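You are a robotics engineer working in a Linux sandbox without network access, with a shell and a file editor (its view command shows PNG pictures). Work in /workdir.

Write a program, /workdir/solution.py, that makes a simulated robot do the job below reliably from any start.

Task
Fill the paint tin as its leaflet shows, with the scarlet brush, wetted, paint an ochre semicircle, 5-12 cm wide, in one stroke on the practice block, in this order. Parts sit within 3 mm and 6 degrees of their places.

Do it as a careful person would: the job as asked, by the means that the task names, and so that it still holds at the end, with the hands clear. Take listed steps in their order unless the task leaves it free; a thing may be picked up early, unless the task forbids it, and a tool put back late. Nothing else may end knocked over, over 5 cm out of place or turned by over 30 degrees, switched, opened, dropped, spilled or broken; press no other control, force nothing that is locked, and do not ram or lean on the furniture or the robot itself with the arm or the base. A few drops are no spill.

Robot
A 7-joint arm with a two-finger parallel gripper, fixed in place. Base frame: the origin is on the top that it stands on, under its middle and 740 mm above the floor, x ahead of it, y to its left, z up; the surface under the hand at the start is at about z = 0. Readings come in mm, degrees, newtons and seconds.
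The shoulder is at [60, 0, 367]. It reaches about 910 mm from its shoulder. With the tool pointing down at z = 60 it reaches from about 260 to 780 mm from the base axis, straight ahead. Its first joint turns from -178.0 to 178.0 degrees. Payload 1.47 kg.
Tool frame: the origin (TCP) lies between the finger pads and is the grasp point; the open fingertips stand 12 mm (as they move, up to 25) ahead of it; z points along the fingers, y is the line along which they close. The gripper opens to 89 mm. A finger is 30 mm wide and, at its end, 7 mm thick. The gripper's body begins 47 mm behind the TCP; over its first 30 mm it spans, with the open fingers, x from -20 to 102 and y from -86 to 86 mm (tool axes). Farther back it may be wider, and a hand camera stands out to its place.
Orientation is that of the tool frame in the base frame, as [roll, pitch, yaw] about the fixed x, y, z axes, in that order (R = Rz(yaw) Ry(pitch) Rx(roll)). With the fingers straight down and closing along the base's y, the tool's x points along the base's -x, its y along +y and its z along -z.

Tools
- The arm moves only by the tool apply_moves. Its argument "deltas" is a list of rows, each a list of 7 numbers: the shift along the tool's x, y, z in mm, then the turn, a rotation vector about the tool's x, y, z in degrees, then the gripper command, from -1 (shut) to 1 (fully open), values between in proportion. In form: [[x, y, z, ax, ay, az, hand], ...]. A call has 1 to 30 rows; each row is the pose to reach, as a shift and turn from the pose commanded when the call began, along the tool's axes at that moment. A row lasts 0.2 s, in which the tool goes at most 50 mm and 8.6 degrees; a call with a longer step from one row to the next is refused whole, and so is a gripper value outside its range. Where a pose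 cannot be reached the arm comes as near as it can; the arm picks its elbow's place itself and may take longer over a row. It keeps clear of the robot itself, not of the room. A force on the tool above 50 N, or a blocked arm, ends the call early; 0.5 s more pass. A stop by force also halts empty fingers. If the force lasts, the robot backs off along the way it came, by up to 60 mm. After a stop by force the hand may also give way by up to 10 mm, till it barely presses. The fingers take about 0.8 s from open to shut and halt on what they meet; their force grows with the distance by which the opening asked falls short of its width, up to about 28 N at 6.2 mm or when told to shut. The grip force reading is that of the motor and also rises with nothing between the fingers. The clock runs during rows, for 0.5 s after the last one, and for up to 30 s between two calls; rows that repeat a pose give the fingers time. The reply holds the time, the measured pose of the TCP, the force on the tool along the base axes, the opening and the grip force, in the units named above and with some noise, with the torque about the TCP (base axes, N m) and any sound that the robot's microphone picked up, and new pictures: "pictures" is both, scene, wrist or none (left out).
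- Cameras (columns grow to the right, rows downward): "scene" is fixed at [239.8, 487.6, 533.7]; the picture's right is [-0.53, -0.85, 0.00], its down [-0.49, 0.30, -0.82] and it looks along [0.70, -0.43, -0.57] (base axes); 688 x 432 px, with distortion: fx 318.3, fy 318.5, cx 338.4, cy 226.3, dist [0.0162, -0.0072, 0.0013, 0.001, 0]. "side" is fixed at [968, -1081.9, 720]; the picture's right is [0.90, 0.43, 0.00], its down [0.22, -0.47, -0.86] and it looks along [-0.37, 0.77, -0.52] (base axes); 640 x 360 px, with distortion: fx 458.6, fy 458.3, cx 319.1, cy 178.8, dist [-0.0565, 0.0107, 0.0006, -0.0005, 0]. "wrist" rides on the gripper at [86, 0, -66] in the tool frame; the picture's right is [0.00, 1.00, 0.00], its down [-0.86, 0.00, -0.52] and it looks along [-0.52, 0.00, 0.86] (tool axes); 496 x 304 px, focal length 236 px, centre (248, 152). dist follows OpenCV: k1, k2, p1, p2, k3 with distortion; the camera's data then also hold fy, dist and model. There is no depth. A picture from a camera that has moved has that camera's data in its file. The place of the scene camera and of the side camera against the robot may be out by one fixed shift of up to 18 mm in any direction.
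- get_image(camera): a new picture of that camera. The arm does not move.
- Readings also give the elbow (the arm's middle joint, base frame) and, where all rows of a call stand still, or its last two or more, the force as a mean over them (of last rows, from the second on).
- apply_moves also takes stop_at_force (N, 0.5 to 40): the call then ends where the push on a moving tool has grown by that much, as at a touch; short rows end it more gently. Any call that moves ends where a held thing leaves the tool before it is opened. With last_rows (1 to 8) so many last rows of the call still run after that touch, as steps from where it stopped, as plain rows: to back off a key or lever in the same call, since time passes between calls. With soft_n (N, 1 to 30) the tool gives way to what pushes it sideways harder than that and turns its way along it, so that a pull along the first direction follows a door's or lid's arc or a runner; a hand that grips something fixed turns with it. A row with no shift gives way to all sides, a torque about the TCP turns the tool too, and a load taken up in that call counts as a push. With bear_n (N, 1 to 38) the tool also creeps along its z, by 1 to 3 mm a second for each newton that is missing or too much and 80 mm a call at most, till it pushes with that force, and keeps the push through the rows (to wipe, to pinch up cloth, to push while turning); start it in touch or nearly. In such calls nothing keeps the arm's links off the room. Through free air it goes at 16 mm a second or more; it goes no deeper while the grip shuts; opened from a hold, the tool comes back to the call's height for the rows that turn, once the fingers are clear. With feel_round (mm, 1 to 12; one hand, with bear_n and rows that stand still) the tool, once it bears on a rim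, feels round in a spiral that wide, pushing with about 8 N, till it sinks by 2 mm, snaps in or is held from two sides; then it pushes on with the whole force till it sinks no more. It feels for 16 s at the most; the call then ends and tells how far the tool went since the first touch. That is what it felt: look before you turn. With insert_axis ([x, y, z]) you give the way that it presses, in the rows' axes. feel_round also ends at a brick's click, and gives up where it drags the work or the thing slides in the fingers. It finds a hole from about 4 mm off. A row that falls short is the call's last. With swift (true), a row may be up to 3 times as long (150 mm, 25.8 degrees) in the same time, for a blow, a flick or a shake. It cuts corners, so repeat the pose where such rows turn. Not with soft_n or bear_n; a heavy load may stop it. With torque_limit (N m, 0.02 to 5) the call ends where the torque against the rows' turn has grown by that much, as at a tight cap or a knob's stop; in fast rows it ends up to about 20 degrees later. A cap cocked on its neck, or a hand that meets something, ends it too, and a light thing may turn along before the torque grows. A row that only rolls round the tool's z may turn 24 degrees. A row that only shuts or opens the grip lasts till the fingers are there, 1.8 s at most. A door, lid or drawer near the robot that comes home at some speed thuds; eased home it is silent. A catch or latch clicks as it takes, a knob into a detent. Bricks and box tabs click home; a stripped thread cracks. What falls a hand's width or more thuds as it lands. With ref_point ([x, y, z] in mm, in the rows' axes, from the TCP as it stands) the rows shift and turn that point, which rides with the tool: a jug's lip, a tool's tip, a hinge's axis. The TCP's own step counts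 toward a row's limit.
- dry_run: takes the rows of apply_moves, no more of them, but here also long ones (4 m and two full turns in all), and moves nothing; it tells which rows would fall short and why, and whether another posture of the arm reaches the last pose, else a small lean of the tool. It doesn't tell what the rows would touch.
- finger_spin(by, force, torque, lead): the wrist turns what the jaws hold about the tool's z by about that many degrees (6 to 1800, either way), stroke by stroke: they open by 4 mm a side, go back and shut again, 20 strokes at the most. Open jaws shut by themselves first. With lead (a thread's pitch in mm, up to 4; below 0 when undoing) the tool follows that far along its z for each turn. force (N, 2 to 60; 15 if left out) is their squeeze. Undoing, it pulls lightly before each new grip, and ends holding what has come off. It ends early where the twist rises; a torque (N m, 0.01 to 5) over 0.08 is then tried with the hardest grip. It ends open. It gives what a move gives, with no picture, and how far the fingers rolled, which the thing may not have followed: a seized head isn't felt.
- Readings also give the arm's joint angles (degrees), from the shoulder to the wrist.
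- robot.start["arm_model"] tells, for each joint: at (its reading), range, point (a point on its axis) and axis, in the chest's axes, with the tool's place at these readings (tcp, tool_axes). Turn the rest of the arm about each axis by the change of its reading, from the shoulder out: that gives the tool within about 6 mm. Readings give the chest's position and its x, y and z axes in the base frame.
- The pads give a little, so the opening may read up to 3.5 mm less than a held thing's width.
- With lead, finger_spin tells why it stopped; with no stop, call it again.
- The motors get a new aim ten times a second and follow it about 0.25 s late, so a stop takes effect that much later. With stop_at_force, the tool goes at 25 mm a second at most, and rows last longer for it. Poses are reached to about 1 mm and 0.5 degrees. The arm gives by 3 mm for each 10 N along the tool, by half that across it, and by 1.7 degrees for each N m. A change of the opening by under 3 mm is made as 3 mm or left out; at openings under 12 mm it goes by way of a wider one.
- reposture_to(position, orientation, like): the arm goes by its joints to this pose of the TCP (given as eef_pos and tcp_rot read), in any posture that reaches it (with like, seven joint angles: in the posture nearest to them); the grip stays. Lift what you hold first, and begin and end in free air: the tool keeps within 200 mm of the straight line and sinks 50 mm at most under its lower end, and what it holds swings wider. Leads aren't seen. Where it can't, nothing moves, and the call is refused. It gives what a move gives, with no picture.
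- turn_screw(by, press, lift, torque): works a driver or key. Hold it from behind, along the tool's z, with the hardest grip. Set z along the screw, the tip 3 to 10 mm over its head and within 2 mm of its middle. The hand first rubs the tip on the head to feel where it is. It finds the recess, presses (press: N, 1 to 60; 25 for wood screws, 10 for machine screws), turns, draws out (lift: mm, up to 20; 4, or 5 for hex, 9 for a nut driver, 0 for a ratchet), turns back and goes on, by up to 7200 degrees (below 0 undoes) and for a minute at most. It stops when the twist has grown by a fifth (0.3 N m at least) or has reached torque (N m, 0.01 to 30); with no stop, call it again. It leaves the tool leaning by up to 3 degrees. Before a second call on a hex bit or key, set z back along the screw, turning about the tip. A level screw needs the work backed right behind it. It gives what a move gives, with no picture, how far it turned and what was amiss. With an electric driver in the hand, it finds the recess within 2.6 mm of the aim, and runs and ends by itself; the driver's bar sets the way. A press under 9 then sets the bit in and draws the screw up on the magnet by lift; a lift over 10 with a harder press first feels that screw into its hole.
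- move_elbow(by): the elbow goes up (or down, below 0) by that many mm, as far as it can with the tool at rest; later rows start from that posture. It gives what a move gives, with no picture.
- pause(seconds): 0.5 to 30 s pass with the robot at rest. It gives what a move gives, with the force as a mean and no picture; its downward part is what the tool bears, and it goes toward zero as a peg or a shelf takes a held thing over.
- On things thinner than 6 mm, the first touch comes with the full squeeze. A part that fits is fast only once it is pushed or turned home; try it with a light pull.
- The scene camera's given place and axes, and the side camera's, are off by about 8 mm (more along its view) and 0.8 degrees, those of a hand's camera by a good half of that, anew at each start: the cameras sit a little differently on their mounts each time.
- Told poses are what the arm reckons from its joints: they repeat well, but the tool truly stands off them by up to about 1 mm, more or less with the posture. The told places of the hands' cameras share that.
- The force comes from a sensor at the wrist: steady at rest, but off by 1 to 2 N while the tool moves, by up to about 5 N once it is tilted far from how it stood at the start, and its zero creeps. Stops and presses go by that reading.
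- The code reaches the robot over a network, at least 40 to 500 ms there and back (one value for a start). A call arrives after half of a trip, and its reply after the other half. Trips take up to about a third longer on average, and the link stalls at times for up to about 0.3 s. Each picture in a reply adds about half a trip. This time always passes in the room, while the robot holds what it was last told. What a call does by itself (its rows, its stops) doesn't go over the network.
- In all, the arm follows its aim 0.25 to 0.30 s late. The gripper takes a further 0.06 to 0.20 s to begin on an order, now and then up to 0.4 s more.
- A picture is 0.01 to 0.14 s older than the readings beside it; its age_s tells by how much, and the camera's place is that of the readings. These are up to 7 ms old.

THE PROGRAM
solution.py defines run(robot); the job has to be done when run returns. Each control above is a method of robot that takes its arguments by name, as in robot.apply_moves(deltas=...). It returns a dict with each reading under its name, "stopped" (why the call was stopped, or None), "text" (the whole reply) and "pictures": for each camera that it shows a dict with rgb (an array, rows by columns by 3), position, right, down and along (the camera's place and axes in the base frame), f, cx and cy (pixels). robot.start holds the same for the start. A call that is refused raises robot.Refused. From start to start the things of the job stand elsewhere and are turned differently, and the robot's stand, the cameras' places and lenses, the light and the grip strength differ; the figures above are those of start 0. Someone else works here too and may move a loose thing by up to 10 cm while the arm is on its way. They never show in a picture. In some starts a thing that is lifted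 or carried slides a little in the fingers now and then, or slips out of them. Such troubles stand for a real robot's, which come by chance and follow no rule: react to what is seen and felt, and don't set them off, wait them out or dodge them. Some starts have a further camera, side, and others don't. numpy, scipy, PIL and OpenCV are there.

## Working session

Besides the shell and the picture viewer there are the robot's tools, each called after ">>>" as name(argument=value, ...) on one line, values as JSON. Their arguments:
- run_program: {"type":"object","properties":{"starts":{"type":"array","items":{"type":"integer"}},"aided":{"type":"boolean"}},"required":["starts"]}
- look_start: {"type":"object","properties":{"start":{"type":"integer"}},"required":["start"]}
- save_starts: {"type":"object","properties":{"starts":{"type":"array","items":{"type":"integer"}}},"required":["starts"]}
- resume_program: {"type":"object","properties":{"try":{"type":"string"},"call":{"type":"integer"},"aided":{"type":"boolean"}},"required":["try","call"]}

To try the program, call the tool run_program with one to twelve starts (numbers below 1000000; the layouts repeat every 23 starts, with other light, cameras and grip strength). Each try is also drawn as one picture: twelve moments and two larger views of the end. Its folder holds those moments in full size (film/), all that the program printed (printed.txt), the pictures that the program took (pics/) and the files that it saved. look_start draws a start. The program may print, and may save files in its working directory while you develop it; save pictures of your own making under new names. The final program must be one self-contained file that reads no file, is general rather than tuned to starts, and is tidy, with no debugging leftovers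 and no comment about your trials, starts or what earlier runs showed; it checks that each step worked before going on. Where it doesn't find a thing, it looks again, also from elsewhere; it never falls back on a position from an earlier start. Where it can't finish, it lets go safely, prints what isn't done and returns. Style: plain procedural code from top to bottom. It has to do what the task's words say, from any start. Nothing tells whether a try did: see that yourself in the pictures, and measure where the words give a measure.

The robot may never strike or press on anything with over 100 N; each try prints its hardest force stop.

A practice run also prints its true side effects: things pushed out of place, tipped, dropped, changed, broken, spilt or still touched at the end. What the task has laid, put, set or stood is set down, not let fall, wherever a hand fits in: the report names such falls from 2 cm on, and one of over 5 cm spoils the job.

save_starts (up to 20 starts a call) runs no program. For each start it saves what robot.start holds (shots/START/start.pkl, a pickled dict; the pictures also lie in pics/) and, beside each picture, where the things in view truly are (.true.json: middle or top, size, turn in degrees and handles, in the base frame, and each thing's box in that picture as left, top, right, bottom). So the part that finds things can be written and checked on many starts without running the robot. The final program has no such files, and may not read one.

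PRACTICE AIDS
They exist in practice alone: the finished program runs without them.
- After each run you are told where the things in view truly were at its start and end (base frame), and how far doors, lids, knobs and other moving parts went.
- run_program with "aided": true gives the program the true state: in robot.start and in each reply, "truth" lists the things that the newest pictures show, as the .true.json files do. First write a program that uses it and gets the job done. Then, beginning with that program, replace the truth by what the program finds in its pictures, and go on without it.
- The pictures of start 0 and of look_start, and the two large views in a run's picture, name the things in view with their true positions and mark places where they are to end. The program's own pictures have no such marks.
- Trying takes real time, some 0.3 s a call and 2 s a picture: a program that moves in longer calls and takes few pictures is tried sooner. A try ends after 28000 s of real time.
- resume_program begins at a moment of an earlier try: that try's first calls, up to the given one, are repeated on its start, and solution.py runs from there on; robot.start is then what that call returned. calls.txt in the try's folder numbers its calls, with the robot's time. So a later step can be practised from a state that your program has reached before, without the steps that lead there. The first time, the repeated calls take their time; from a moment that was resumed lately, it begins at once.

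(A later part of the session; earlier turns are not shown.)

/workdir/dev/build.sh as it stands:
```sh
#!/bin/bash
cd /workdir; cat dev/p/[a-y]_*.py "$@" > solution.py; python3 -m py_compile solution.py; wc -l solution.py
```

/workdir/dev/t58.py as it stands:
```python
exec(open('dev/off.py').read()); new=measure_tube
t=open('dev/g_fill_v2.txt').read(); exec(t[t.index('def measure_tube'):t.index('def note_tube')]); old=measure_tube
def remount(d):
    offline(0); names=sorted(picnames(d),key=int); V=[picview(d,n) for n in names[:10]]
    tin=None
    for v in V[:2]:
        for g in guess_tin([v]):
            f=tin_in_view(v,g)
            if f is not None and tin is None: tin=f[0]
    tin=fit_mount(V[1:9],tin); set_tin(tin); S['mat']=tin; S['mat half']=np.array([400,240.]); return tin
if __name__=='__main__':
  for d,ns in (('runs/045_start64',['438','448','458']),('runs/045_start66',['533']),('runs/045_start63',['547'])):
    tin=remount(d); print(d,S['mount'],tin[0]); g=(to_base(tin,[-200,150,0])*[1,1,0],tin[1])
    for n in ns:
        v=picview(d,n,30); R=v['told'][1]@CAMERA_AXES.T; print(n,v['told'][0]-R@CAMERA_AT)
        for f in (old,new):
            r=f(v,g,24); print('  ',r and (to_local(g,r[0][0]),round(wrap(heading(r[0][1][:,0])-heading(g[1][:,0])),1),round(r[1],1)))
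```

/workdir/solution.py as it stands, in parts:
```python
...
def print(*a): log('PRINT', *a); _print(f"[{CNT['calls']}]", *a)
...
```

```bash
cd /workdir && dev/build.sh && cp solution.py dev/sol_v3.py && awk 'length>120' solution.py | head; python3 - <<'EOF'
import ast,re
src=open('/workdir/solution.py').read()
t=ast.parse(src)
names=[n.name for n in t.body if isinstance(n,(ast.FunctionDef,ast.ClassDef))]
for n in t.body:
    if isinstance(n,ast.Assign):
        for x in n.targets:
            names+= [e.id for e in ast.walk(x) if isinstance(e,ast.Name)]
print('unused',[n for n in names if len(re.findall(r'\b'+n+r'\b',src))<2])
print('dups',{n for n in names if names.count(n)>1})
print([l for l in src.split('\n') if re.search(r'truth|debug|pickle|open\(|start \d|trial|earlier run',l)])
EOF
python3 -m pyflakes solution.py 2>&1 | head; cat dev/p/b_arm.py
```

```text
2249 solution.py
unused []
dups set()
[]
python3.13: No module named pyflakes
# ---------------------------------------------------------------- arm model

def learn_arm(start):
    model, chest = start["arm_model"], np.array(start["chest position"])
    S["arm"] = {"at": np.array(model["at"]), "range": np.array(model["range"]),
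                "point": np.array(model["point"]) + chest,
                "axis": np.array([unit(a) for a in model["axis"]]),
                "tcp": np.array(model["tcp"]) + chest,
                "tool": Rotation.from_matrix(np.array(model["tool_axes"]).T).as_matrix()}
    S["shoulder"] = S["arm"]["point"][1]


def forward(q):
    """The tool's position and rotation, and each joint's point and axis."""
    arm, R, t = S["arm"], np.eye(3), np.zeros(3)
    points, axes = np.empty((7, 3)), np.empty((7, 3))
    for i in range(7):
        points[i], axes[i] = R @ arm["point"][i] + t, R @ arm["axis"][i]
        R = R @ turn(arm["axis"][i], q[i] - arm["at"][i])
        t = points[i] - R @ arm["point"][i]
    return R @ arm["tcp"] + t, R @ arm["tool"], points, axes


def solve_near(p, R, seed, tidy=False):
    """Joint angles for a pose, from a seed; tidy also brings the elbow over the arm's plane."""
    q, weight = np.array(seed, float), np.array([0, 0, 1, 0, 0.25, 0, 0])
    for step in range(45):
        here, axes_now, points, axes = forward(q)
        error = np.r_[p - here, 200 * cv2.Rodrigues(R @ axes_now.T)[0].ravel()]
        miss = np.linalg.norm(error)
        if miss < 0.2 and (not tidy or step > 10):
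            return q
        if step > 20 and miss > 15:
            return None
        J = np.r_[np.cross(axes, here - points).T, 200 * axes.T]
        change = np.degrees(J.T @ np.linalg.solve(J @ J.T + 16 * np.eye(6), error))
        if tidy and step < 14:
            null = np.linalg.svd(J)[2][-1]
            change -= null * np.clip(0.7 * (null @ (weight * q)) / (null @ (weight * null) + 0.02), -10, 10)
        q += change * min(1.0, 25 / max(np.abs(change).max(), 1e-9))
    return None


def within_limits(q, margin=4.0):
    low, high = S["arm"]["range"].T
    return q is not None and np.all(q > low + margin) and np.all(q < high - margin) and q[3] > 28


def postures(p, R):
    """The elbow-up postures that reach a pose, the plainest first."""
    wrist = p - 247 * R[:, 2] - S["shoulder"]
    if np.linalg.norm(wrist) > 715:
        return []
    found, steep = [], R[2, 2] < -0.9
    for fifth, sixth in ((0, 30 * steep), (90, 60), (-90, 60)):
        if steep and any(abs(q[2]) < 15 for q in found):
            break
        q = np.array([heading(wrist), 25, 0, 120, fifth, sixth, 0.0])
        M = forward(q)[1].T @ R
        q[6] = np.degrees(np.arctan2(M[1, 0] - M[0, 1], M[0, 0] + M[1, 1]))
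        q = solve_near(p, R, q, tidy=True)
        if q is not None:
            q[::2] = wrap(q[::2])
            if within_limits(q) and abs(q[2]) < 60 and all(np.abs(q - k).max() > 15 for k in found):
                found.append(q)
    return sorted(found, key=awkwardness)


def awkwardness(q):
    return (0.3 * abs(q[2]) + 0.15 * abs(q[4]) + max(0, 55 - q[3]) + 2 * max(0, q[3] - 170)
            + 0.5 * max(0, abs(q[2]) - 25) + max(0, abs(q[6]) - 150) + max(0, abs(q[4]) - 150) + max(0, -q[5] - 75))


# ---------------------------------------------------------------- obstacles

def add_box(name, pose, half, margin=1.0):
    S["boxes"][name] = (np.array(pose[0], float), np.array(pose[1], float), np.array(half, float), margin)
    S["packed"] = {}


def drop_box(name):
    S["boxes"].pop(name, None)
    S["packed"] = {}


def box_between(name, frame, low, high, margin=1.0):
    low, high = np.array(low, float), np.array(high, float)
    add_box(name, (to_base(frame, (low + high) / 2), frame[1]), (high - low) / 2, margin)


def room_around(balls, ignore=()):
    """The least free distance between balls (x, y, z, radius) and the known obstacles."""
    key = tuple(ignore)
    if key not in S["packed"]:
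        kept = [box for name, box in S["boxes"].items() if name not in ignore]
        S["packed"][key] = [np.array(column) for column in zip(*kept)]
    centre, axes, half, margin = S["packed"][key]
    over = np.abs((balls[None, :, :3] - centre[:, None]) @ axes) - half[:, None]
    distance = np.linalg.norm(np.maximum(over, 0), axis=2) + np.minimum(over.max(axis=2), 0)
    return float((distance - balls[:, 3] - margin[:, None]).min())


def hand_balls(gap):
    """Balls in the tool frame that cover the hand at an opening."""
    key = round(gap)
    if key not in S["hands"]:
        tip, half = tip_ahead(key), key / 2
        side = [[x, half + y, tip - z, 0] for x in (-15, -7.5, 0, 7.5, 15)
                for y, z in ((0, 0), (7, 0), (0, 7), (7, 7), (0, 16), (13, 16), (13, 30), (0, 30))]
        side += [[x, half + 8, tip - 48, 12] for x in (-8, 8)]
        side += [[0, half * 0.85 + 26, tip - 60, 13], [0, half * 0.72 + 43, tip - 78, 14]]
        side += [[x, y, -49, 3] for x in (-23, 23) for y in (0, 25, 49)]
        side += [[0, 26, -74, 29], [0, 22, -106, 35], [0, 16, -136, 40]]
        middle = [[91, 0, -83, 24], [60, 0, -108, 14], [-42, 0, -102, 30],
                  [0, 0, -172, 52], [0, 0, -215, 46], [0, 0, -255, 48]]
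        S["hands"][key] = np.r_[side, np.array(side) * [1, -1, 1, 1], middle]
    return S["hands"][key]


def hand_room(p, R, gap, ignore=(), load=None):
    balls = hand_balls(gap) if load is None else np.r_[hand_balls(gap), load]
    return room_around(np.c_[balls[:, :3] @ R.T + p, balls[:, 3]], ignore)


def arm_room(points):
    along = np.linspace(0, 1, 5)[:, None]
    return room_around(np.c_[points[5] + along * (points[3] - points[5]), [68, 78, 72, 72, 80]], ("column",))


def posture_room(q, gap, ignore=(), load=None):
    p, R, points, _ = forward(q)
    return min(hand_room(p, R, gap, ignore, load), arm_room(points))


def posture_for(p, R, gap, ignore=(), load=None, room=0.0):
    """A posture for the pose in which hand and arm are free, or None."""
    if hand_room(p, R, gap, ignore, load) >= room:
        for q in postures(p, R):
            if arm_room(forward(q)[2]) >= 0:
                return q
    return None


def follow_poses(q, poses, gap, ignore=(), load=None, room=0.0):
    """The posture after passing through the poses from q, or None if one is blocked or out of reach."""
    for p, R in poses:
        q = solve_near(p, R, q)
        if not within_limits(q, 2) or posture_room(q, gap, ignore, load) < room:
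            return None
    return q


def stand_obstacles():
    base = flat_pose(0, 0, 0)
    box_between("table", base, [-2000, -2000, -100], [2000, 2000, 0])
    box_between("stand", base, [-141, -132, 67], [141, 219, 101], 4)
    box_between("foot", base, [-100, -100, 0], [100, 110, 70], 4)
    box_between("column", base, [-15, -75, 100], [135, 75, 470], 8)
    box_between("post", base, [-135, 140, 100], [-65, 210, 900], 8)


# ---------------------------------------------------------------- moving

def command(name, **arguments):
    try:
        reply = getattr(S["robot"], name)(**arguments)
    except S["robot"].Refused as refusal:
        raise Trouble(f"{name} was refused: {refusal}")
    S["now"] = reply
    return reply


def tool_pose():
    now = S["now"]
    return np.array(now["eef_pos"], float), Rotation.from_euler("xyz", now["tcp_rot"], degrees=True).as_matrix()


def joints():
    return np.array(S["now"]["joint angles"], float)


def opening():
    return float(S["now"]["finger_gap"])


def run_rows(poses, **options):
    """One call through the poses; tells whether something stopped it."""
    here, axes = tool_pose()
    rows = [[float(v) for v in (*(axes.T @ (p - here)), *rotation_vector(axes.T @ R), S["grip"])]
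            for p, R in poses]
    return bool(command("apply_moves", deltas=rows, **options)["stopped"])


def move_to(p, R=None, step=30.0, **options):
    """Move straight to a pose; tells whether something stopped the move."""
    while True:
        here, axes = tool_pose()
        spin = rotation_vector(axes.T @ (axes if R is None else R))
        count = int(max(1, np.ceil(np.linalg.norm(p - here) / step), np.ceil(np.linalg.norm(spin) / 7)))
        parts = [i / count for i in range(1, min(count, 29) + 1)]
        poses = [(here + (p - here) * t, axes @ turn(spin, t)) for t in parts + parts[-1:]]
        stopped = run_rows(poses, **options)
        if stopped or count <= 29:
            return stopped


def move_by(shift, step=30.0, **options):
    return move_to(tool_pose()[0] + shift, None, step, **options)


def set_opening(gap):
    S["grip"] = float(np.clip(gap / 44.5 - 1, -1, 1))
    run_rows([tool_pose()] * 2)


def way_is_free(route, gap, load):
    """Whether the straight joint moves through the postures keep off all obstacles."""
    first, last = (posture_room(q, gap, (), load) for q in (route[0], route[-1]))
    start, end = forward(route[0])[0], forward(route[-1])[0]
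    for a, b in zip(route, route[1:]):
        count = int(np.ceil(np.abs((b - a) * [3, 3, 2, 2, 1, 1, 0.5]).max() / 4)) + 1
        for t in np.arange(1, count + 1) / count:
            q = a + t * (b - a)
            p = forward(q)[0]
            need = min(7, first - 1 + 0.1 * np.linalg.norm(p - start), last - 1 + 0.1 * np.linalg.norm(p - end))
            if posture_room(q, gap, (), load) < need:
                return False
    return True


def plan_way(begin, goal, gap, load):
    """Postures from begin to goal, over the lowest of several arches that is free."""
    start, end = forward(begin)[0], forward(goal)[0]
    count = int(np.ceil(np.abs((goal - begin) * [1 / 30, 1 / 25, 1 / 45, 1 / 40, 1 / 60, 1 / 45, 1 / 165]).max()))
    for lift, pull in ((0, 0), (20, 0), (45, 0), (45, 70), (90, 0), (90, 90), (160, 60), (160, 170), (240, 220)):
        parts = [i / count for i in range(1, count)]
        route = [begin]
        for t in ([0] + parts + [1] if lift else parts):
            q = begin + t * (goal - begin)
            p, R = forward(q)[:2]
            outward = (p - S["shoulder"]) * [1, 1, 0]
            p = p - unit(outward) * np.clip(np.linalg.norm(outward) - 330, -pull, pull)
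            p[2] = start[2] + t * (end[2] - start[2]) + lift
            route.append(solve_near(p, R, q))
        route.append(goal)
        if all(within_limits(q, 1) for q in route[1:]) and way_is_free(route, gap, load):
            return route[1:]
    return None


def swing_to(q):
    """Go by the joints to a posture, or in rows along the same way if that is refused; True if it was stopped."""
    p, R = forward(q)[:2]
    try:
        return bool(command("reposture_to", position=p.tolist(), like=q.tolist(),
                            orientation=Rotation.from_matrix(R).as_euler("xyz", degrees=True).tolist())["stopped"])
    except Trouble:
        begin = joints()
        count = int(np.abs(q - begin) @ [3, 3, 2, 2, 1, 1, 1] / 7) + 3
        way = [forward(begin + t * (q - begin))[:2] for t in np.linspace(0, 1, count)]
        for first in range(0, count, 20):
            poses = way[first:first + 20]
            if run_rows(poses + poses[-1:]) or np.linalg.norm(tool_pose()[0] - poses[-1][0]) > 5:
                return True
        return False


def travel(goal):
    """Go through free air to a posture, with whatever is held."""
    begin, gap, load = joints(), opening(), S["load"]
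    route = plan_way(begin, goal, gap, load)
    if route is None:
        middle = np.array([(begin[0] + goal[0]) / 2, 0, 0, 130, 0, 50, (begin[6] + goal[6]) / 2])
        legs = plan_way(begin, middle, gap, load), plan_way(middle, goal, gap, load)
        if None in legs:
            raise Trouble("no free way")
        route = legs[0] + legs[1]
    for q in route:
        if swing_to(q):
            raise Trouble(f"the arm stopped on its way ({S['now']['stopped'] or 'it fell short'})")


def effort(q):
    return awkwardness(q) + 0.12 * np.abs((q - joints()) * [1, 1, 1, 1, 1, 1, 0.6]).max()
```

>>> run_program(starts=[68,69,70,71,72,73,74,75,76,77,78,79])

```text
start 68: the program ran to its end; ended at 1005 s after 498 calls; force stops 0; side effects: none; picture: runs/065_start68/film.png
truly, at the start (base frame, mm): studio paint tin middle [490.0, 230.0, 17.0], turned 0.0 degrees; lemon yellow whole pan middle [270.0, 127.0, 6.0], turned 171.0 degrees; yellow ochre whole pan middle [269.0, -20.0, 6.0], turned 55.0 degrees; orange whole pan middle [465.0, 478.0, 6.0], turned -96.0 degrees; cadmium red whole pan middle [118.0, 281.0, 18.0], turned 85.0 degrees; rose whole pan middle [423.0, 123.0, 10.0], turned -51.0 degrees; violet whole pan middle [330.0, 237.0, 18.0], turned -93.0 degrees; cobalt blue whole pan middle [208.0, 376.0, 18.0], turned 177.0 degrees; turquoise whole pan middle [165.0, 243.0, 18.0], turned -118.0 degrees; sap green whole pan middle [308.0, 178.0, 18.0], turned 72.0 degrees; burnt umber whole pan middle [197.0, 191.0, 18.0], turned -49.0 degrees; lamp black whole pan middle [174.0, 121.0, 10.0], turned -91.0 degrees; chinese white whole pan middle [280.0, 297.0, 18.0], turned -117.0 degrees; travel brush tube middle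 [290.0, 380.0, 24.0], turned 0.0 degrees; scarlet brush middle [765.0, 320.0, 27.0], turned 180.0 degrees; practice block middle [695.0, 220.0, 16.0], turned 0.0 degrees
truly, at the end (base frame, mm): studio paint tin middle [490.0, 230.0, 17.0], turned 0.0 degrees; lemon yellow whole pan middle [430.0, 265.0, 22.0], turned 180.0 degrees; yellow ochre whole pan middle [455.0, 266.0, 22.0], turned 180.0 degrees; orange whole pan middle [478.0, 266.0, 22.0], turned 180.0 degrees; cadmium red whole pan middle [502.0, 265.0, 22.0], turned 0.0 degrees; rose whole pan middle [526.0, 265.0, 22.0], turned -180.0 degrees; violet whole pan middle [550.0, 265.0, 22.0], turned 180.0 degrees; cobalt blue whole pan middle [431.0, 220.0, 22.0], turned 0.0 degrees; turquoise whole pan middle [454.0, 220.0, 22.0], turned -1.0 degrees; sap green whole pan middle [478.0, 220.0, 22.0], turned -180.0 degrees; burnt umber whole pan middle [503.0, 220.0, 22.0], turned 180.0 degrees; lamp black whole pan middle [526.0, 220.0, 22.0], turned 0.0 degrees; chinese white whole pan middle [550.0, 219.0, 22.0], turned 180.0 degrees; travel brush tube middle [490.0, 184.0, 21.0], turned 0.0 degrees; scarlet brush middle [767.0, 320.0, 27.0], turned -92.0 degrees; practice block middle [695.0, 220.0, 16.0], turned 0.0 degrees
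The tin is filled and the semicircle is painted.

start 69: the program ran to its end; ended at 1005 s after 473 calls; force stops 0; side effects: none; picture: runs/065_start69/film.png
truly, at the start (base frame, mm): studio paint tin middle [501.0, -149.0, 17.0], turned -45.0 degrees; lemon yellow whole pan middle [238.0, 6.0, 18.0], turned -120.0 degrees; yellow ochre whole pan middle [226.0, 84.0, 18.0], turned 141.0 degrees; orange whole pan middle [423.0, 45.0, 18.0], turned -73.0 degrees; cadmium red whole pan middle [348.0, 174.0, 18.0], turned 84.0 degrees; rose whole pan middle [233.0, -52.0, 6.0], turned 75.0 degrees; violet whole pan middle [253.0, -119.0, 6.0], turned -110.0 degrees; cobalt blue whole pan middle [371.0, 127.0, 18.0], turned -123.0 degrees; turquoise whole pan middle [346.0, -29.0, 18.0], turned -84.0 degrees; sap green whole pan middle [408.0, -73.0, 18.0], turned -130.0 degrees; burnt umber whole pan middle [418.0, -207.0, 6.0], turned 23.0 degrees; lamp black whole pan middle [482.0, -267.0, 6.0], turned -143.0 degrees; chinese white whole pan middle [644.0, 14.0, 18.0], turned 107.0 degrees; travel brush tube middle [468.0, 99.0, 24.0], turned -45.0 degrees; scarlet brush middle [759.0, -281.0, 27.0], turned 135.0 degrees; practice block middle [638.0, -302.0, 16.0], turned -45.0 degrees
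truly, at the end (base frame, mm): studio paint tin middle [501.0, -149.0, 17.0], turned -45.0 degrees; lemon yellow whole pan middle [485.0, -81.0, 22.0], turned -45.0 degrees; yellow ochre whole pan middle [502.0, -99.0, 22.0], turned -45.0 degrees; orange whole pan middle [518.0, -115.0, 22.0], turned -45.0 degrees; cadmium red whole pan middle [535.0, -133.0, 22.0], turned -45.0 degrees; rose whole pan middle [552.0, -150.0, 22.0], turned -45.0 degrees; violet whole pan middle [568.0, -166.0, 22.0], turned -45.0 degrees; cobalt blue whole pan middle [452.0, -114.0, 22.0], turned -45.0 degrees; turquoise whole pan middle [469.0, -131.0, 22.0], turned -45.0 degrees; sap green whole pan middle [485.0, -147.0, 22.0], turned -46.0 degrees; burnt umber whole pan middle [502.0, -165.0, 22.0], turned -45.0 degrees; lamp black whole pan middle [519.0, -182.0, 22.0], turned -45.0 degrees; chinese white whole pan middle [535.0, -198.0, 22.0], turned -45.0 degrees; travel brush tube middle [469.0, -182.0, 20.0], turned -45.0 degrees; scarlet brush middle [758.0, -283.0, 27.0], turned 136.0 degrees; practice block middle [638.0, -302.0, 16.0], turned -45.0 degrees
The tin is filled and the semicircle is painted.

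start 70: the program ran to its end; ended at 1022 s after 470 calls; force stops 0; side effects: none; picture: runs/065_start70/film.png
truly, at the start (base frame, mm): studio paint tin middle [490.0, 230.0, 17.0], turned 0.0 degrees; lemon yellow whole pan middle [285.0, 69.0, 6.0], turned 3.0 degrees; yellow ochre whole pan middle [175.0, 28.0, 6.0], turned -94.0 degrees; orange whole pan middle [516.0, 447.0, 18.0], turned -37.0 degrees; cadmium red whole pan middle [254.0, 426.0, 18.0], turned -70.0 degrees; rose whole pan middle [158.0, 193.0, 18.0], turned 166.0 degrees; violet whole pan middle [276.0, 250.0, 18.0], turned -150.0 degrees; cobalt blue whole pan middle [190.0, 420.0, 18.0], turned -53.0 degrees; turquoise whole pan middle [224.0, 256.0, 18.0], turned 140.0 degrees; sap green whole pan middle [363.0, 257.0, 18.0], turned 170.0 degrees; burnt umber whole pan middle [191.0, 138.0, 14.0], turned 6.0 degrees; lamp black whole pan middle [509.0, 129.0, 12.0], turned -28.0 degrees; chinese white whole pan middle [373.0, 408.0, 18.0], turned 90.0 degrees; travel brush tube middle [290.0, 380.0, 24.0], turned 0.0 degrees; scarlet brush middle [765.0, 320.0, 27.0], turned 180.0 degrees; practice block middle [695.0, 220.0, 16.0], turned 0.0 degrees
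truly, at the end (base frame, mm): studio paint tin middle [490.0, 229.0, 17.0], turned 0.0 degrees; lemon yellow whole pan middle [430.0, 265.0, 22.0], turned -180.0 degrees; yellow ochre whole pan middle [455.0, 266.0, 22.0], turned -180.0 degrees; orange whole pan middle [478.0, 265.0, 22.0], turned -180.0 degrees; cadmium red whole pan middle [502.0, 266.0, 22.0], turned -180.0 degrees; rose whole pan middle [526.0, 265.0, 22.0], turned -179.0 degrees; violet whole pan middle [549.0, 265.0, 22.0], turned -179.0 degrees; cobalt blue whole pan middle [430.0, 219.0, 22.0], turned 1.0 degrees; turquoise whole pan middle [454.0, 219.0, 22.0], turned -180.0 degrees; sap green whole pan middle [478.0, 219.0, 22.0], turned -180.0 degrees; burnt umber whole pan middle [502.0, 219.0, 22.0], turned -180.0 degrees; lamp black whole pan middle [526.0, 219.0, 22.0], turned 0.0 degrees; chinese white whole pan middle [550.0, 219.0, 22.0], turned 0.0 degrees; travel brush tube middle [490.0, 184.0, 21.0], turned 0.0 degrees; scarlet brush middle [767.0, 319.0, 27.0], turned 180.0 degrees; practice block middle [695.0, 220.0, 16.0], turned 0.0 degrees
Trying again: the arm stopped on its way (the held thing left the tool; the commanded pose is now the measured one)
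Trying again: the pan did not show as it was
The tin is filled and the semicircle is painted.

start 71: the program ran to its end; ended at 1064 s after 550 calls; force stops 0; side effects: none; picture: runs/065_start71/film.png
truly, at the start (base frame, mm): studio paint tin middle [490.0, 230.0, 17.0], turned 0.0 degrees; lemon yellow whole pan middle [389.0, 127.0, 6.0], turned 126.0 degrees; yellow ochre whole pan middle [165.0, 206.0, 18.0], turned 116.0 degrees; orange whole pan middle [450.0, 475.0, 13.0], turned -22.0 degrees; cadmium red whole pan middle [193.0, 417.0, 18.0], turned 153.0 degrees; rose whole pan middle [169.0, 153.0, 18.0], turned -171.0 degrees; violet whole pan middle [568.0, 135.0, 13.0], turned 155.0 degrees; cobalt blue whole pan middle [245.0, 424.0, 18.0], turned -46.0 degrees; turquoise whole pan middle [119.0, 257.0, 18.0], turned -43.0 degrees; sap green whole pan middle [236.0, 217.0, 18.0], turned 142.0 degrees; burnt umber whole pan middle [297.0, 122.0, 10.0], turned 122.0 degrees; lamp black whole pan middle [235.0, 134.0, 13.0], turned 141.0 degrees; chinese white whole pan middle [367.0, 345.0, 18.0], turned -120.0 degrees; travel brush tube middle [290.0, 380.0, 24.0], turned 0.0 degrees; scarlet brush middle [765.0, 320.0, 27.0], turned 180.0 degrees; practice block middle [695.0, 220.0, 16.0], turned 0.0 degrees
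truly, at the end (base frame, mm): studio paint tin middle [490.0, 230.0, 17.0], turned 0.0 degrees; lemon yellow whole pan middle [431.0, 266.0, 22.0], turned 180.0 degrees; yellow ochre whole pan middle [455.0, 266.0, 22.0], turned 180.0 degrees; orange whole pan middle [479.0, 267.0, 22.0], turned 180.0 degrees; cadmium red whole pan middle [502.0, 266.0, 22.0], turned 0.0 degrees; rose whole pan middle [526.0, 267.0, 22.0], turned -180.0 degrees; violet whole pan middle [549.0, 267.0, 22.0], turned 180.0 degrees; cobalt blue whole pan middle [431.0, 221.0, 22.0], turned -180.0 degrees; turquoise whole pan middle [455.0, 221.0, 22.0], turned 0.0 degrees; sap green whole pan middle [479.0, 221.0, 22.0], turned -180.0 degrees; burnt umber whole pan middle [502.0, 221.0, 22.0], turned 0.0 degrees; lamp black whole pan middle [526.0, 221.0, 22.0], turned 0.0 degrees; chinese white whole pan middle [550.0, 221.0, 22.0], turned -180.0 degrees; travel brush tube middle [489.0, 184.0, 21.0], turned 0.0 degrees; scarlet brush middle [770.0, 320.0, 27.0], turned -177.0 degrees; practice block middle [695.0, 220.0, 16.0], turned 0.0 degrees
Trying again: the fingers did not shut on the thing
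The tin is filled and the semicircle is painted.

start 72: the program ran to its end; ended at 993 s after 554 calls; force stops 0; side effects: none; picture: runs/065_start72/film.png
truly, at the start (base frame, mm): studio paint tin middle [230.0, 360.0, 17.0], turned -90.0 degrees; lemon yellow whole pan middle [247.0, 553.0, 18.0], turned 79.0 degrees; yellow ochre whole pan middle [129.0, 636.0, 11.0], turned 50.0 degrees; orange whole pan middle [454.0, 579.0, 18.0], turned 126.0 degrees; cadmium red whole pan middle [281.0, 724.0, 18.0], turned -98.0 degrees; rose whole pan middle [63.0, 560.0, 6.0], turned 177.0 degrees; violet whole pan middle [200.0, 514.0, 18.0], turned 165.0 degrees; cobalt blue whole pan middle [331.0, 706.0, 18.0], turned 2.0 degrees; turquoise whole pan middle [222.0, 743.0, 18.0], turned -116.0 degrees; sap green whole pan middle [150.0, 493.0, 18.0], turned -147.0 degrees; burnt umber whole pan middle [200.0, 678.0, 18.0], turned 47.0 degrees; lamp black whole pan middle [127.0, 692.0, 6.0], turned 170.0 degrees; chinese white whole pan middle [469.0, 382.0, 16.0], turned -119.0 degrees; travel brush tube middle [380.0, 560.0, 24.0], turned -90.0 degrees; scarlet brush middle [320.0, 85.0, 27.0], turned 90.0 degrees; practice block middle [220.0, 155.0, 16.0], turned -90.0 degrees
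truly, at the end (base frame, mm): studio paint tin middle [230.0, 359.0, 17.0], turned -90.0 degrees; lemon yellow whole pan middle [266.0, 419.0, 22.0], turned 89.0 degrees; yellow ochre whole pan middle [266.0, 395.0, 22.0], turned -90.0 degrees; orange whole pan middle [266.0, 372.0, 22.0], turned 90.0 degrees; cadmium red whole pan middle [266.0, 347.0, 22.0], turned 90.0 degrees; rose whole pan middle [266.0, 324.0, 22.0], turned 90.0 degrees; violet whole pan middle [267.0, 301.0, 22.0], turned 90.0 degrees; cobalt blue whole pan middle [220.0, 419.0, 22.0], turned 90.0 degrees; turquoise whole pan middle [220.0, 395.0, 22.0], turned -90.0 degrees; sap green whole pan middle [220.0, 371.0, 22.0], turned -90.0 degrees; burnt umber whole pan middle [220.0, 347.0, 22.0], turned -90.0 degrees; lamp black whole pan middle [221.0, 323.0, 22.0], turned -90.0 degrees; chinese white whole pan middle [221.0, 299.0, 22.0], turned 90.0 degrees; travel brush tube middle [185.0, 360.0, 20.0], turned -90.0 degrees; scarlet brush middle [320.0, 83.0, 27.0], turned 90.0 degrees; practice block middle [220.0, 155.0, 16.0], turned -90.0 degrees
Trying again: it did not go into its place
While backing off: the thing slipped out of the fingers
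Trying again: the pan did not show as it was
The tin is filled and the semicircle is painted.

start 73: the program ran to its end; ended at 1046 s after 518 calls; force stops 0; side effects: none; picture: runs/065_start73/film.png
truly, at the start (base frame, mm): studio paint tin middle [227.0, 415.0, 17.0], turned -91.0 degrees; lemon yellow whole pan middle [150.0, 785.0, 18.0], turned 30.0 degrees; yellow ochre whole pan middle [212.0, 551.0, 18.0], turned 108.0 degrees; orange whole pan middle [431.0, 302.0, 18.0], turned -9.0 degrees; cadmium red whole pan middle [276.0, 562.0, 18.0], turned 91.0 degrees; rose whole pan middle [147.0, 558.0, 18.0], turned 40.0 degrees; violet whole pan middle [253.0, 784.0, 18.0], turned -153.0 degrees; cobalt blue whole pan middle [416.0, 664.0, 18.0], turned 107.0 degrees; turquoise whole pan middle [130.0, 707.0, 10.0], turned 166.0 degrees; sap green whole pan middle [244.0, 687.0, 18.0], turned 178.0 degrees; burnt umber whole pan middle [224.0, 600.0, 18.0], turned -64.0 degrees; lamp black whole pan middle [131.0, 502.0, 12.0], turned -51.0 degrees; chinese white whole pan middle [447.0, 559.0, 18.0], turned -12.0 degrees; travel brush tube middle [380.0, 613.0, 24.0], turned -91.0 degrees; scarlet brush middle [313.0, 139.0, 27.0], turned 89.0 degrees; practice block middle [214.0, 210.0, 16.0], turned -91.0 degrees
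truly, at the end (base frame, mm): studio paint tin middle [227.0, 414.0, 17.0], turned -91.0 degrees; lemon yellow whole pan middle [263.0, 474.0, 22.0], turned 90.0 degrees; yellow ochre whole pan middle [262.0, 450.0, 22.0], turned 89.0 degrees; orange whole pan middle [263.0, 425.0, 22.0], turned 89.0 degrees; cadmium red whole pan middle [262.0, 402.0, 22.0], turned -91.0 degrees; rose whole pan middle [263.0, 378.0, 22.0], turned -91.0 degrees; violet whole pan middle [262.0, 354.0, 22.0], turned -90.0 degrees; cobalt blue whole pan middle [217.0, 474.0, 22.0], turned 89.0 degrees; turquoise whole pan middle [217.0, 450.0, 22.0], turned 90.0 degrees; sap green whole pan middle [217.0, 426.0, 22.0], turned -91.0 degrees; burnt umber whole pan middle [217.0, 403.0, 22.0], turned 90.0 degrees; lamp black whole pan middle [217.0, 379.0, 22.0], turned -91.0 degrees; chinese white whole pan middle [216.0, 356.0, 22.0], turned 89.0 degrees; travel brush tube middle [180.0, 415.0, 20.0], turned -90.0 degrees; scarlet brush middle [312.0, 139.0, 27.0], turned 90.0 degrees; practice block middle [214.0, 210.0, 16.0], turned -91.0 degrees
Trying again: the brush did not take up enough paint
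The tin is filled and the semicircle is painted.

start 74: the program ran to its end; ended at 972 s after 532 calls; force stops 0; side effects: none; picture: runs/065_start74/film.png
truly, at the start (base frame, mm): studio paint tin middle [230.0, 360.0, 17.0], turned -90.0 degrees; lemon yellow whole pan middle [251.0, 739.0, 18.0], turned 38.0 degrees; yellow ochre whole pan middle [154.0, 731.0, 18.0], turned 0.0 degrees; orange whole pan middle [469.0, 553.0, 16.0], turned -110.0 degrees; cadmium red whole pan middle [377.0, 730.0, 18.0], turned -1.0 degrees; rose whole pan middle [242.0, 632.0, 18.0], turned -14.0 degrees; violet whole pan middle [259.0, 516.0, 18.0], turned -14.0 degrees; cobalt blue whole pan middle [330.0, 724.0, 18.0], turned 67.0 degrees; turquoise whole pan middle [131.0, 684.0, 6.0], turned 175.0 degrees; sap green whole pan middle [129.0, 611.0, 12.0], turned 66.0 degrees; burnt umber whole pan middle [104.0, 542.0, 6.0], turned -125.0 degrees; lamp black whole pan middle [135.0, 415.0, 13.0], turned -83.0 degrees; chinese white whole pan middle [405.0, 475.0, 18.0], turned -86.0 degrees; travel brush tube middle [380.0, 560.0, 24.0], turned -90.0 degrees; scarlet brush middle [320.0, 85.0, 27.0], turned 90.0 degrees; practice block middle [220.0, 155.0, 16.0], turned -90.0 degrees
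truly, at the end (base frame, mm): studio paint tin middle [230.0, 360.0, 17.0], turned -90.0 degrees; lemon yellow whole pan middle [265.0, 419.0, 22.0], turned -90.0 degrees; yellow ochre whole pan middle [265.0, 396.0, 22.0], turned -90.0 degrees; orange whole pan middle [266.0, 372.0, 22.0], turned 90.0 degrees; cadmium red whole pan middle [265.0, 348.0, 22.0], turned -90.0 degrees; rose whole pan middle [265.0, 324.0, 22.0], turned -90.0 degrees; violet whole pan middle [265.0, 300.0, 22.0], turned -90.0 degrees; cobalt blue whole pan middle [219.0, 420.0, 22.0], turned 90.0 degrees; turquoise whole pan middle [219.0, 396.0, 22.0], turned -90.0 degrees; sap green whole pan middle [219.0, 372.0, 22.0], turned 90.0 degrees; burnt umber whole pan middle [220.0, 348.0, 22.0], turned 90.0 degrees; lamp black whole pan middle [219.0, 324.0, 22.0], turned -90.0 degrees; chinese white whole pan middle [219.0, 301.0, 22.0], turned -89.0 degrees; travel brush tube middle [183.0, 360.0, 21.0], turned -90.0 degrees; scarlet brush middle [320.0, 84.0, 27.0], turned 90.0 degrees; practice block middle [220.0, 155.0, 16.0], turned -90.0 degrees
The tin is filled and the semicircle is painted.

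start 75: the program ran to its end; ended at 879 s after 489 calls; force stops 0; side effects: none; picture: runs/065_start75/film.png
truly, at the start (base frame, mm): studio paint tin middle [429.0, 81.0, 17.0], turned -134.0 degrees; lemon yellow whole pan middle [584.0, 229.0, 18.0], turned 117.0 degrees; yellow ochre whole pan middle [404.0, 208.0, 10.0], turned -54.0 degrees; orange whole pan middle [667.0, 13.0, 18.0], turned -162.0 degrees; cadmium red whole pan middle [766.0, 237.0, 18.0], turned 23.0 degrees; rose whole pan middle [565.0, 276.0, 18.0], turned 74.0 degrees; violet whole pan middle [391.0, 416.0, 6.0], turned -81.0 degrees; cobalt blue whole pan middle [762.0, 127.0, 18.0], turned 119.0 degrees; turquoise whole pan middle [460.0, 274.0, 6.0], turned -47.0 degrees; sap green whole pan middle [522.0, 191.0, 18.0], turned -131.0 degrees; burnt umber whole pan middle [642.0, 351.0, 18.0], turned 94.0 degrees; lamp black whole pan middle [585.0, 323.0, 18.0], turned 103.0 degrees; chinese white whole pan middle [645.0, 138.0, 18.0], turned 146.0 degrees; travel brush tube middle [677.0, 120.0, 24.0], turned -134.0 degrees; scarlet brush middle [303.0, -179.0, 27.0], turned 46.0 degrees; practice block middle [280.0, -59.0, 16.0], turned -134.0 degrees
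truly, at the end (base frame, mm): studio paint tin middle [429.0, 81.0, 17.0], turned -134.0 degrees; lemon yellow whole pan middle [497.0, 99.0, 22.0], turned -134.0 degrees; yellow ochre whole pan middle [480.0, 82.0, 22.0], turned -134.0 degrees; orange whole pan middle [464.0, 64.0, 22.0], turned -134.0 degrees; cadmium red whole pan middle [447.0, 47.0, 22.0], turned -134.0 degrees; rose whole pan middle [431.0, 30.0, 22.0], turned 45.0 degrees; violet whole pan middle [414.0, 13.0, 22.0], turned -133.0 degrees; cobalt blue whole pan middle [464.0, 130.0, 22.0], turned 46.0 degrees; turquoise whole pan middle [447.0, 113.0, 22.0], turned -134.0 degrees; sap green whole pan middle [431.0, 97.0, 22.0], turned -134.0 degrees; burnt umber whole pan middle [414.0, 79.0, 22.0], turned -134.0 degrees; lamp black whole pan middle [398.0, 63.0, 22.0], turned 46.0 degrees; chinese white whole pan middle [381.0, 45.0, 22.0], turned 46.0 degrees; travel brush tube middle [397.0, 113.0, 20.0], turned -134.0 degrees; scarlet brush middle [301.0, -181.0, 27.0], turned 47.0 degrees; practice block middle [280.0, -59.0, 16.0], turned -134.0 degrees
Trying again: the pan did not show as it was
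Trying again: the arm stopped on its way (the held thing left the tool; the commanded pose is now the measured one)
The tin is filled and the semicircle is painted.

start 76: the program ran to its end; ended at 1303 s after 593 calls; force stops 0; side effects: none; picture: runs/065_start76/film.png
truly, at the start (base frame, mm): studio paint tin middle [490.0, 230.0, 17.0], turned 0.0 degrees; lemon yellow whole pan middle [270.0, 94.0, 6.0], turned 146.0 degrees; yellow ochre whole pan middle [231.0, 245.0, 18.0], turned -6.0 degrees; orange whole pan middle [550.0, 456.0, 18.0], turned 172.0 degrees; cadmium red whole pan middle [99.0, 302.0, 18.0], turned -133.0 degrees; rose whole pan middle [130.0, 235.0, 18.0], turned -179.0 degrees; violet whole pan middle [328.0, 232.0, 18.0], turned -49.0 degrees; cobalt blue whole pan middle [124.0, 383.0, 18.0], turned 116.0 degrees; turquoise whole pan middle [208.0, 159.0, 18.0], turned -116.0 degrees; sap green whole pan middle [394.0, 128.0, 6.0], turned -166.0 degrees; burnt umber whole pan middle [181.0, 6.0, 6.0], turned 122.0 degrees; lamp black whole pan middle [346.0, 129.0, 6.0], turned -112.0 degrees; chinese white whole pan middle [278.0, 474.0, 13.0], turned 1.0 degrees; travel brush tube middle [290.0, 380.0, 24.0], turned 0.0 degrees; scarlet brush middle [765.0, 320.0, 27.0], turned 180.0 degrees; practice block middle [695.0, 220.0, 16.0], turned 0.0 degrees
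truly, at the end (base frame, mm): studio paint tin middle [490.0, 230.0, 17.0], turned 0.0 degrees; lemon yellow whole pan middle [431.0, 267.0, 22.0], turned 0.0 degrees; yellow ochre whole pan middle [455.0, 266.0, 22.0], turned 0.0 degrees; orange whole pan middle [478.0, 267.0, 22.0], turned 180.0 degrees; cadmium red whole pan middle [503.0, 266.0, 22.0], turned 0.0 degrees; rose whole pan middle [527.0, 266.0, 22.0], turned 180.0 degrees; violet whole pan middle [551.0, 266.0, 22.0], turned 0.0 degrees; cobalt blue whole pan middle [431.0, 221.0, 22.0], turned 180.0 degrees; turquoise whole pan middle [454.0, 221.0, 22.0], turned 180.0 degrees; sap green whole pan middle [478.0, 221.0, 22.0], turned 0.0 degrees; burnt umber whole pan middle [503.0, 220.0, 22.0], turned 180.0 degrees; lamp black whole pan middle [526.0, 220.0, 22.0], turned 180.0 degrees; chinese white whole pan middle [550.0, 220.0, 22.0], turned 180.0 degrees; travel brush tube middle [490.0, 185.0, 20.0], turned 0.0 degrees; scarlet brush middle [766.0, 319.0, 27.0], turned 180.0 degrees; practice block middle [695.0, 220.0, 16.0], turned 0.0 degrees
Trying again: the arm stopped on its way (the held thing left the tool; the commanded pose is now the measured one)
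Trying again: the arm stopped on its way (the held thing left the tool; the commanded pose is now the measured one)
Trying again: it did not go into its place
The tin is filled and the semicircle is painted.

start 77: the program ran to its end; ended at 880 s after 446 calls; force stops 0; side effects: none; picture: runs/065_start77/film.png
truly, at the start (base frame, mm): studio paint tin middle [423.0, 85.0, 17.0], turned -136.0 degrees; lemon yellow whole pan middle [437.0, 427.0, 6.0], turned 162.0 degrees; yellow ochre whole pan middle [674.0, 398.0, 18.0], turned 101.0 degrees; orange whole pan middle [648.0, 163.0, 18.0], turned 66.0 degrees; cadmium red whole pan middle [753.0, 227.0, 18.0], turned 7.0 degrees; rose whole pan middle [427.0, 368.0, 6.0], turned 51.0 degrees; violet whole pan middle [225.0, 142.0, 6.0], turned 143.0 degrees; cobalt blue whole pan middle [677.0, 250.0, 18.0], turned 151.0 degrees; turquoise whole pan middle [643.0, 350.0, 18.0], turned -146.0 degrees; sap green whole pan middle [414.0, 218.0, 6.0], turned 54.0 degrees; burnt umber whole pan middle [494.0, 468.0, 6.0], turned -148.0 degrees; lamp black whole pan middle [712.0, 347.0, 18.0], turned -98.0 degrees; chinese white whole pan middle [515.0, -120.0, 18.0], turned 88.0 degrees; travel brush tube middle [671.0, 116.0, 24.0], turned -136.0 degrees; scarlet brush middle [288.0, -171.0, 27.0], turned 44.0 degrees; practice block middle [269.0, -51.0, 16.0], turned -136.0 degrees
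truly, at the end (base frame, mm): studio paint tin middle [423.0, 85.0, 17.0], turned -136.0 degrees; lemon yellow whole pan middle [491.0, 100.0, 22.0], turned 44.0 degrees; yellow ochre whole pan middle [474.0, 84.0, 22.0], turned -135.0 degrees; orange whole pan middle [457.0, 67.0, 22.0], turned 44.0 degrees; cadmium red whole pan middle [439.0, 50.0, 22.0], turned -136.0 degrees; rose whole pan middle [423.0, 33.0, 22.0], turned -136.0 degrees; violet whole pan middle [405.0, 17.0, 22.0], turned 44.0 degrees; cobalt blue whole pan middle [459.0, 133.0, 22.0], turned -136.0 degrees; turquoise whole pan middle [442.0, 117.0, 22.0], turned -136.0 degrees; sap green whole pan middle [425.0, 99.0, 22.0], turned 44.0 degrees; burnt umber whole pan middle [408.0, 83.0, 22.0], turned 44.0 degrees; lamp black whole pan middle [390.0, 66.0, 22.0], turned 44.0 degrees; chinese white whole pan middle [373.0, 50.0, 22.0], turned 44.0 degrees; travel brush tube middle [391.0, 118.0, 21.0], turned -136.0 degrees; scarlet brush middle [288.0, -172.0, 27.0], turned 44.0 degrees; practice block middle [269.0, -51.0, 16.0], turned -136.0 degrees
The tin is filled and the semicircle is painted.

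start 78: the program ran to its end; ended at 3079 s after 1295 calls; force stops 0; side effects: none; picture: runs/065_start78/film.png
truly, at the start (base frame, mm): studio paint tin middle [230.0, 310.0, 17.0], turned -90.0 degrees; lemon yellow whole pan middle [154.0, 492.0, 18.0], turned -86.0 degrees; yellow ochre whole pan middle [205.0, 689.0, 18.0], turned -49.0 degrees; orange whole pan middle [452.0, 306.0, 18.0], turned -17.0 degrees; cadmium red whole pan middle [343.0, 601.0, 18.0], turned -24.0 degrees; rose whole pan middle [131.0, 641.0, 12.0], turned -126.0 degrees; violet whole pan middle [251.0, 442.0, 18.0], turned -94.0 degrees; cobalt blue whole pan middle [301.0, 680.0, 18.0], turned -172.0 degrees; turquoise whole pan middle [86.0, 504.0, 6.0], turned -45.0 degrees; sap green whole pan middle [219.0, 524.0, 18.0], turned -82.0 degrees; burnt umber whole pan middle [256.0, 672.0, 18.0], turned 4.0 degrees; lamp black whole pan middle [245.0, 608.0, 18.0], turned -112.0 degrees; chinese white whole pan middle [429.0, 519.0, 18.0], turned -16.0 degrees; travel brush tube middle [380.0, 510.0, 24.0], turned -90.0 degrees; scarlet brush middle [320.0, 35.0, 27.0], turned 90.0 degrees; practice block middle [220.0, 105.0, 16.0], turned -90.0 degrees
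truly, at the end (base frame, mm): studio paint tin middle [230.0, 310.0, 17.0], turned -90.0 degrees; lemon yellow whole pan middle [266.0, 369.0, 22.0], turned -90.0 degrees; yellow ochre whole pan middle [265.0, 346.0, 22.0], turned -90.0 degrees; orange whole pan middle [266.0, 323.0, 22.0], turned -90.0 degrees; cadmium red whole pan middle [265.0, 299.0, 22.0], turned -90.0 degrees; rose whole pan middle [266.0, 274.0, 22.0], turned 90.0 degrees; violet whole pan middle [266.0, 251.0, 22.0], turned 90.0 degrees; cobalt blue whole pan middle [220.0, 370.0, 22.0], turned 90.0 degrees; turquoise whole pan middle [220.0, 346.0, 22.0], turned -90.0 degrees; sap green whole pan middle [220.0, 322.0, 22.0], turned -90.0 degrees; burnt umber whole pan middle [220.0, 298.0, 22.0], turned 90.0 degrees; lamp black whole pan middle [219.0, 274.0, 22.0], turned 90.0 degrees; chinese white whole pan middle [219.0, 251.0, 22.0], turned -90.0 degrees; travel brush tube middle [184.0, 310.0, 20.0], turned -90.0 degrees; scarlet brush middle [320.0, 33.0, 27.0], turned 90.0 degrees; practice block middle [220.0, 105.0, 16.0], turned -90.0 degrees
Trying again: the thing slipped out of the fingers
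Trying again: a pan was not found
Trying again: a pan was not found
Trying again: the pan did not show as it was
Trying again: a pan was not found
Trying again: the pan did not show as it was
Trying again: the pan did not show as it was
Trying again: the pan did not show as it was
The tin is filled and the semicircle is painted.

start 79: the program ran to its end; ended at 979 s after 521 calls; force stops 0; side effects: none; picture: runs/065_start79/film.png
truly, at the start (base frame, mm): studio paint tin middle [469.0, 195.0, 17.0], turned -136.0 degrees; lemon yellow whole pan middle [662.0, 419.0, 18.0], turned -168.0 degrees; yellow ochre whole pan middle [511.0, 460.0, 6.0], turned -31.0 degrees; orange whole pan middle [644.0, 164.0, 18.0], turned -49.0 degrees; cadmium red whole pan middle [718.0, 300.0, 18.0], turned -71.0 degrees; rose whole pan middle [550.0, 397.0, 15.0], turned 32.0 degrees; violet whole pan middle [398.0, 261.0, 12.0], turned 72.0 degrees; cobalt blue whole pan middle [805.0, 321.0, 18.0], turned -1.0 degrees; turquoise whole pan middle [555.0, 297.0, 18.0], turned 31.0 degrees; sap green whole pan middle [712.0, 456.0, 18.0], turned -3.0 degrees; burnt umber whole pan middle [575.0, 339.0, 18.0], turned -90.0 degrees; lamp black whole pan middle [509.0, 327.0, 18.0], turned -25.0 degrees; chinese white whole pan middle [731.0, 145.0, 18.0], turned -174.0 degrees; travel brush tube middle [718.0, 225.0, 24.0], turned -136.0 degrees; scarlet brush middle [332.0, -60.0, 27.0], turned 44.0 degrees; practice block middle [314.0, 61.0, 16.0], turned -136.0 degrees
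truly, at the end (base frame, mm): studio paint tin middle [470.0, 195.0, 17.0], turned -136.0 degrees; lemon yellow whole pan middle [537.0, 210.0, 22.0], turned -137.0 degrees; yellow ochre whole pan middle [521.0, 194.0, 22.0], turned -136.0 degrees; orange whole pan middle [503.0, 177.0, 22.0], turned -136.0 degrees; cadmium red whole pan middle [486.0, 160.0, 22.0], turned 44.0 degrees; rose whole pan middle [469.0, 144.0, 22.0], turned -136.0 degrees; violet whole pan middle [452.0, 128.0, 22.0], turned 44.0 degrees; cobalt blue whole pan middle [506.0, 243.0, 22.0], turned 43.0 degrees; turquoise whole pan middle [489.0, 227.0, 22.0], turned 44.0 degrees; sap green whole pan middle [472.0, 210.0, 22.0], turned 44.0 degrees; burnt umber whole pan middle [454.0, 194.0, 22.0], turned 43.0 degrees; lamp black whole pan middle [437.0, 178.0, 22.0], turned -137.0 degrees; chinese white whole pan middle [419.0, 161.0, 22.0], turned 44.0 degrees; travel brush tube middle [438.0, 228.0, 20.0], turned -136.0 degrees; scarlet brush middle [333.0, -60.0, 27.0], turned 46.0 degrees; practice block middle [314.0, 61.0, 16.0], turned -136.0 degrees
The tin is filled and the semicircle is painted.
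```

```bash
cd /workdir && cmp solution.py dev/sol_v3.py && cat dev/review.py && python3 dev/review.py 065
```

```text
import os
src=open('dev/t58.py').read(); exec(src[:src.index("if __name__")])
blocks,tins=[],[]
dirs=sorted((d for r in sys.argv[1:] for d in glob.glob(f'runs/{r}*' if '_' in r else f'runs/{r}_start*')),key=lambda d:int(d.split('start')[1]))
for d in dirs:
    n=d.split('start')[1]; names=sorted(picnames(d),key=int)
    if 'Not done' in open(d+'/printed.txt').read(): print(n,'not done'); continue
    tin=remount(d); S['figures']={}
    guess=(to_base(tin,[205,-10,0])*[1,1,0],tin[1])
    for nm in names[::-1][1:8]:
        v=picview(d,nm); blk=locate_thing('block',[v],guess,60)
        if blk is not None and seen_at(v,level_grid(blk,-BLOCK,BLOCK,PAPER_TOP,4))[1].mean()>0.9: break
    blk=(blk[0],blk[1]@about_z(180*(blk[1][:,0]@tin[1][:,0]<0)))
    im=seen_at(v,level_grid(blk,-BLOCK-8,BLOCK+8,PAPER_TOP,0.5))[0][::-1].copy()
    w=(im[...,0]-im[...,2])/(im.sum(axis=2)+30); inner=np.zeros(w.shape,bool); inner[18:-18,18:-18]=True
    m=((w>np.median(w)+0.07)&(im[...,0]>100)&inner).astype('u1'); k,lab,st,_=cv2.connectedComponentsWithStats(cv2.morphologyEx(m,cv2.MORPH_OPEN,np.ones((9,9),'u1')))
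    print(n,'figures (w x h mm):',[(float(s[2]/2),float(s[3]/2)) for s in st[1:] if s[4]>1000],'rgb',np.median(im[lab==1+st[1:,4].argmax()],axis=0).round())
    cv2.putText(im,n,(5,22),0,0.8,(0,0,255),2); blocks.append(im)
    g=level_grid(tin,(-92,-72),(92,72),25,0.6); best=(-1,None)
    for nm in names[::-1][2:12]:
        v=picview(d,nm,10); c,vis=seen_at(v,g)
        q=vis.mean()+unit(v['pose'][0]-tin[0])[2]-np.linalg.norm(v['pose'][0]-tin[0])/1500
        if q>best[0]: best=(q,c)
    c=best[1][::-1].copy(); cv2.putText(c,n,(5,20),0,0.7,(255,0,0),2); tins.append(c)
tile(blocks,4,'a'); tile(tins,5,'b')
68 figures (w x h mm): [(78.5, 46.0)] rgb [174. 136.  59.]
69 figures (w x h mm): [(75.5, 50.0)] rgb [204. 152.  57.]
70 figures (w x h mm): [(78.0, 46.0)] rgb [210. 136.  28.]
71 figures (w x h mm): [(76.5, 46.0)] rgb [207. 161.  75.]
72 figures (w x h mm): [(75.0, 46.5)] rgb [220. 173.  82.]
73 figures (w x h mm): [(77.0, 50.0)] rgb [164. 114.  31.]
74 figures (w x h mm): [(74.5, 44.5)] rgb [252. 214. 118.]
75 figures (w x h mm): [(77.0, 47.5)] rgb [226. 166.  60.]
76 figures (w x h mm): [(78.0, 48.0)] rgb [189. 120.  27.]
77 figures (w x h mm): [(77.5, 46.5)] rgb [204. 163.  88.]
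78 figures (w x h mm): [(74.5, 45.5)] rgb [224. 180.  85.]
79 figures (w x h mm): [(77.5, 47.0)] rgb [168. 133.  54.]
```

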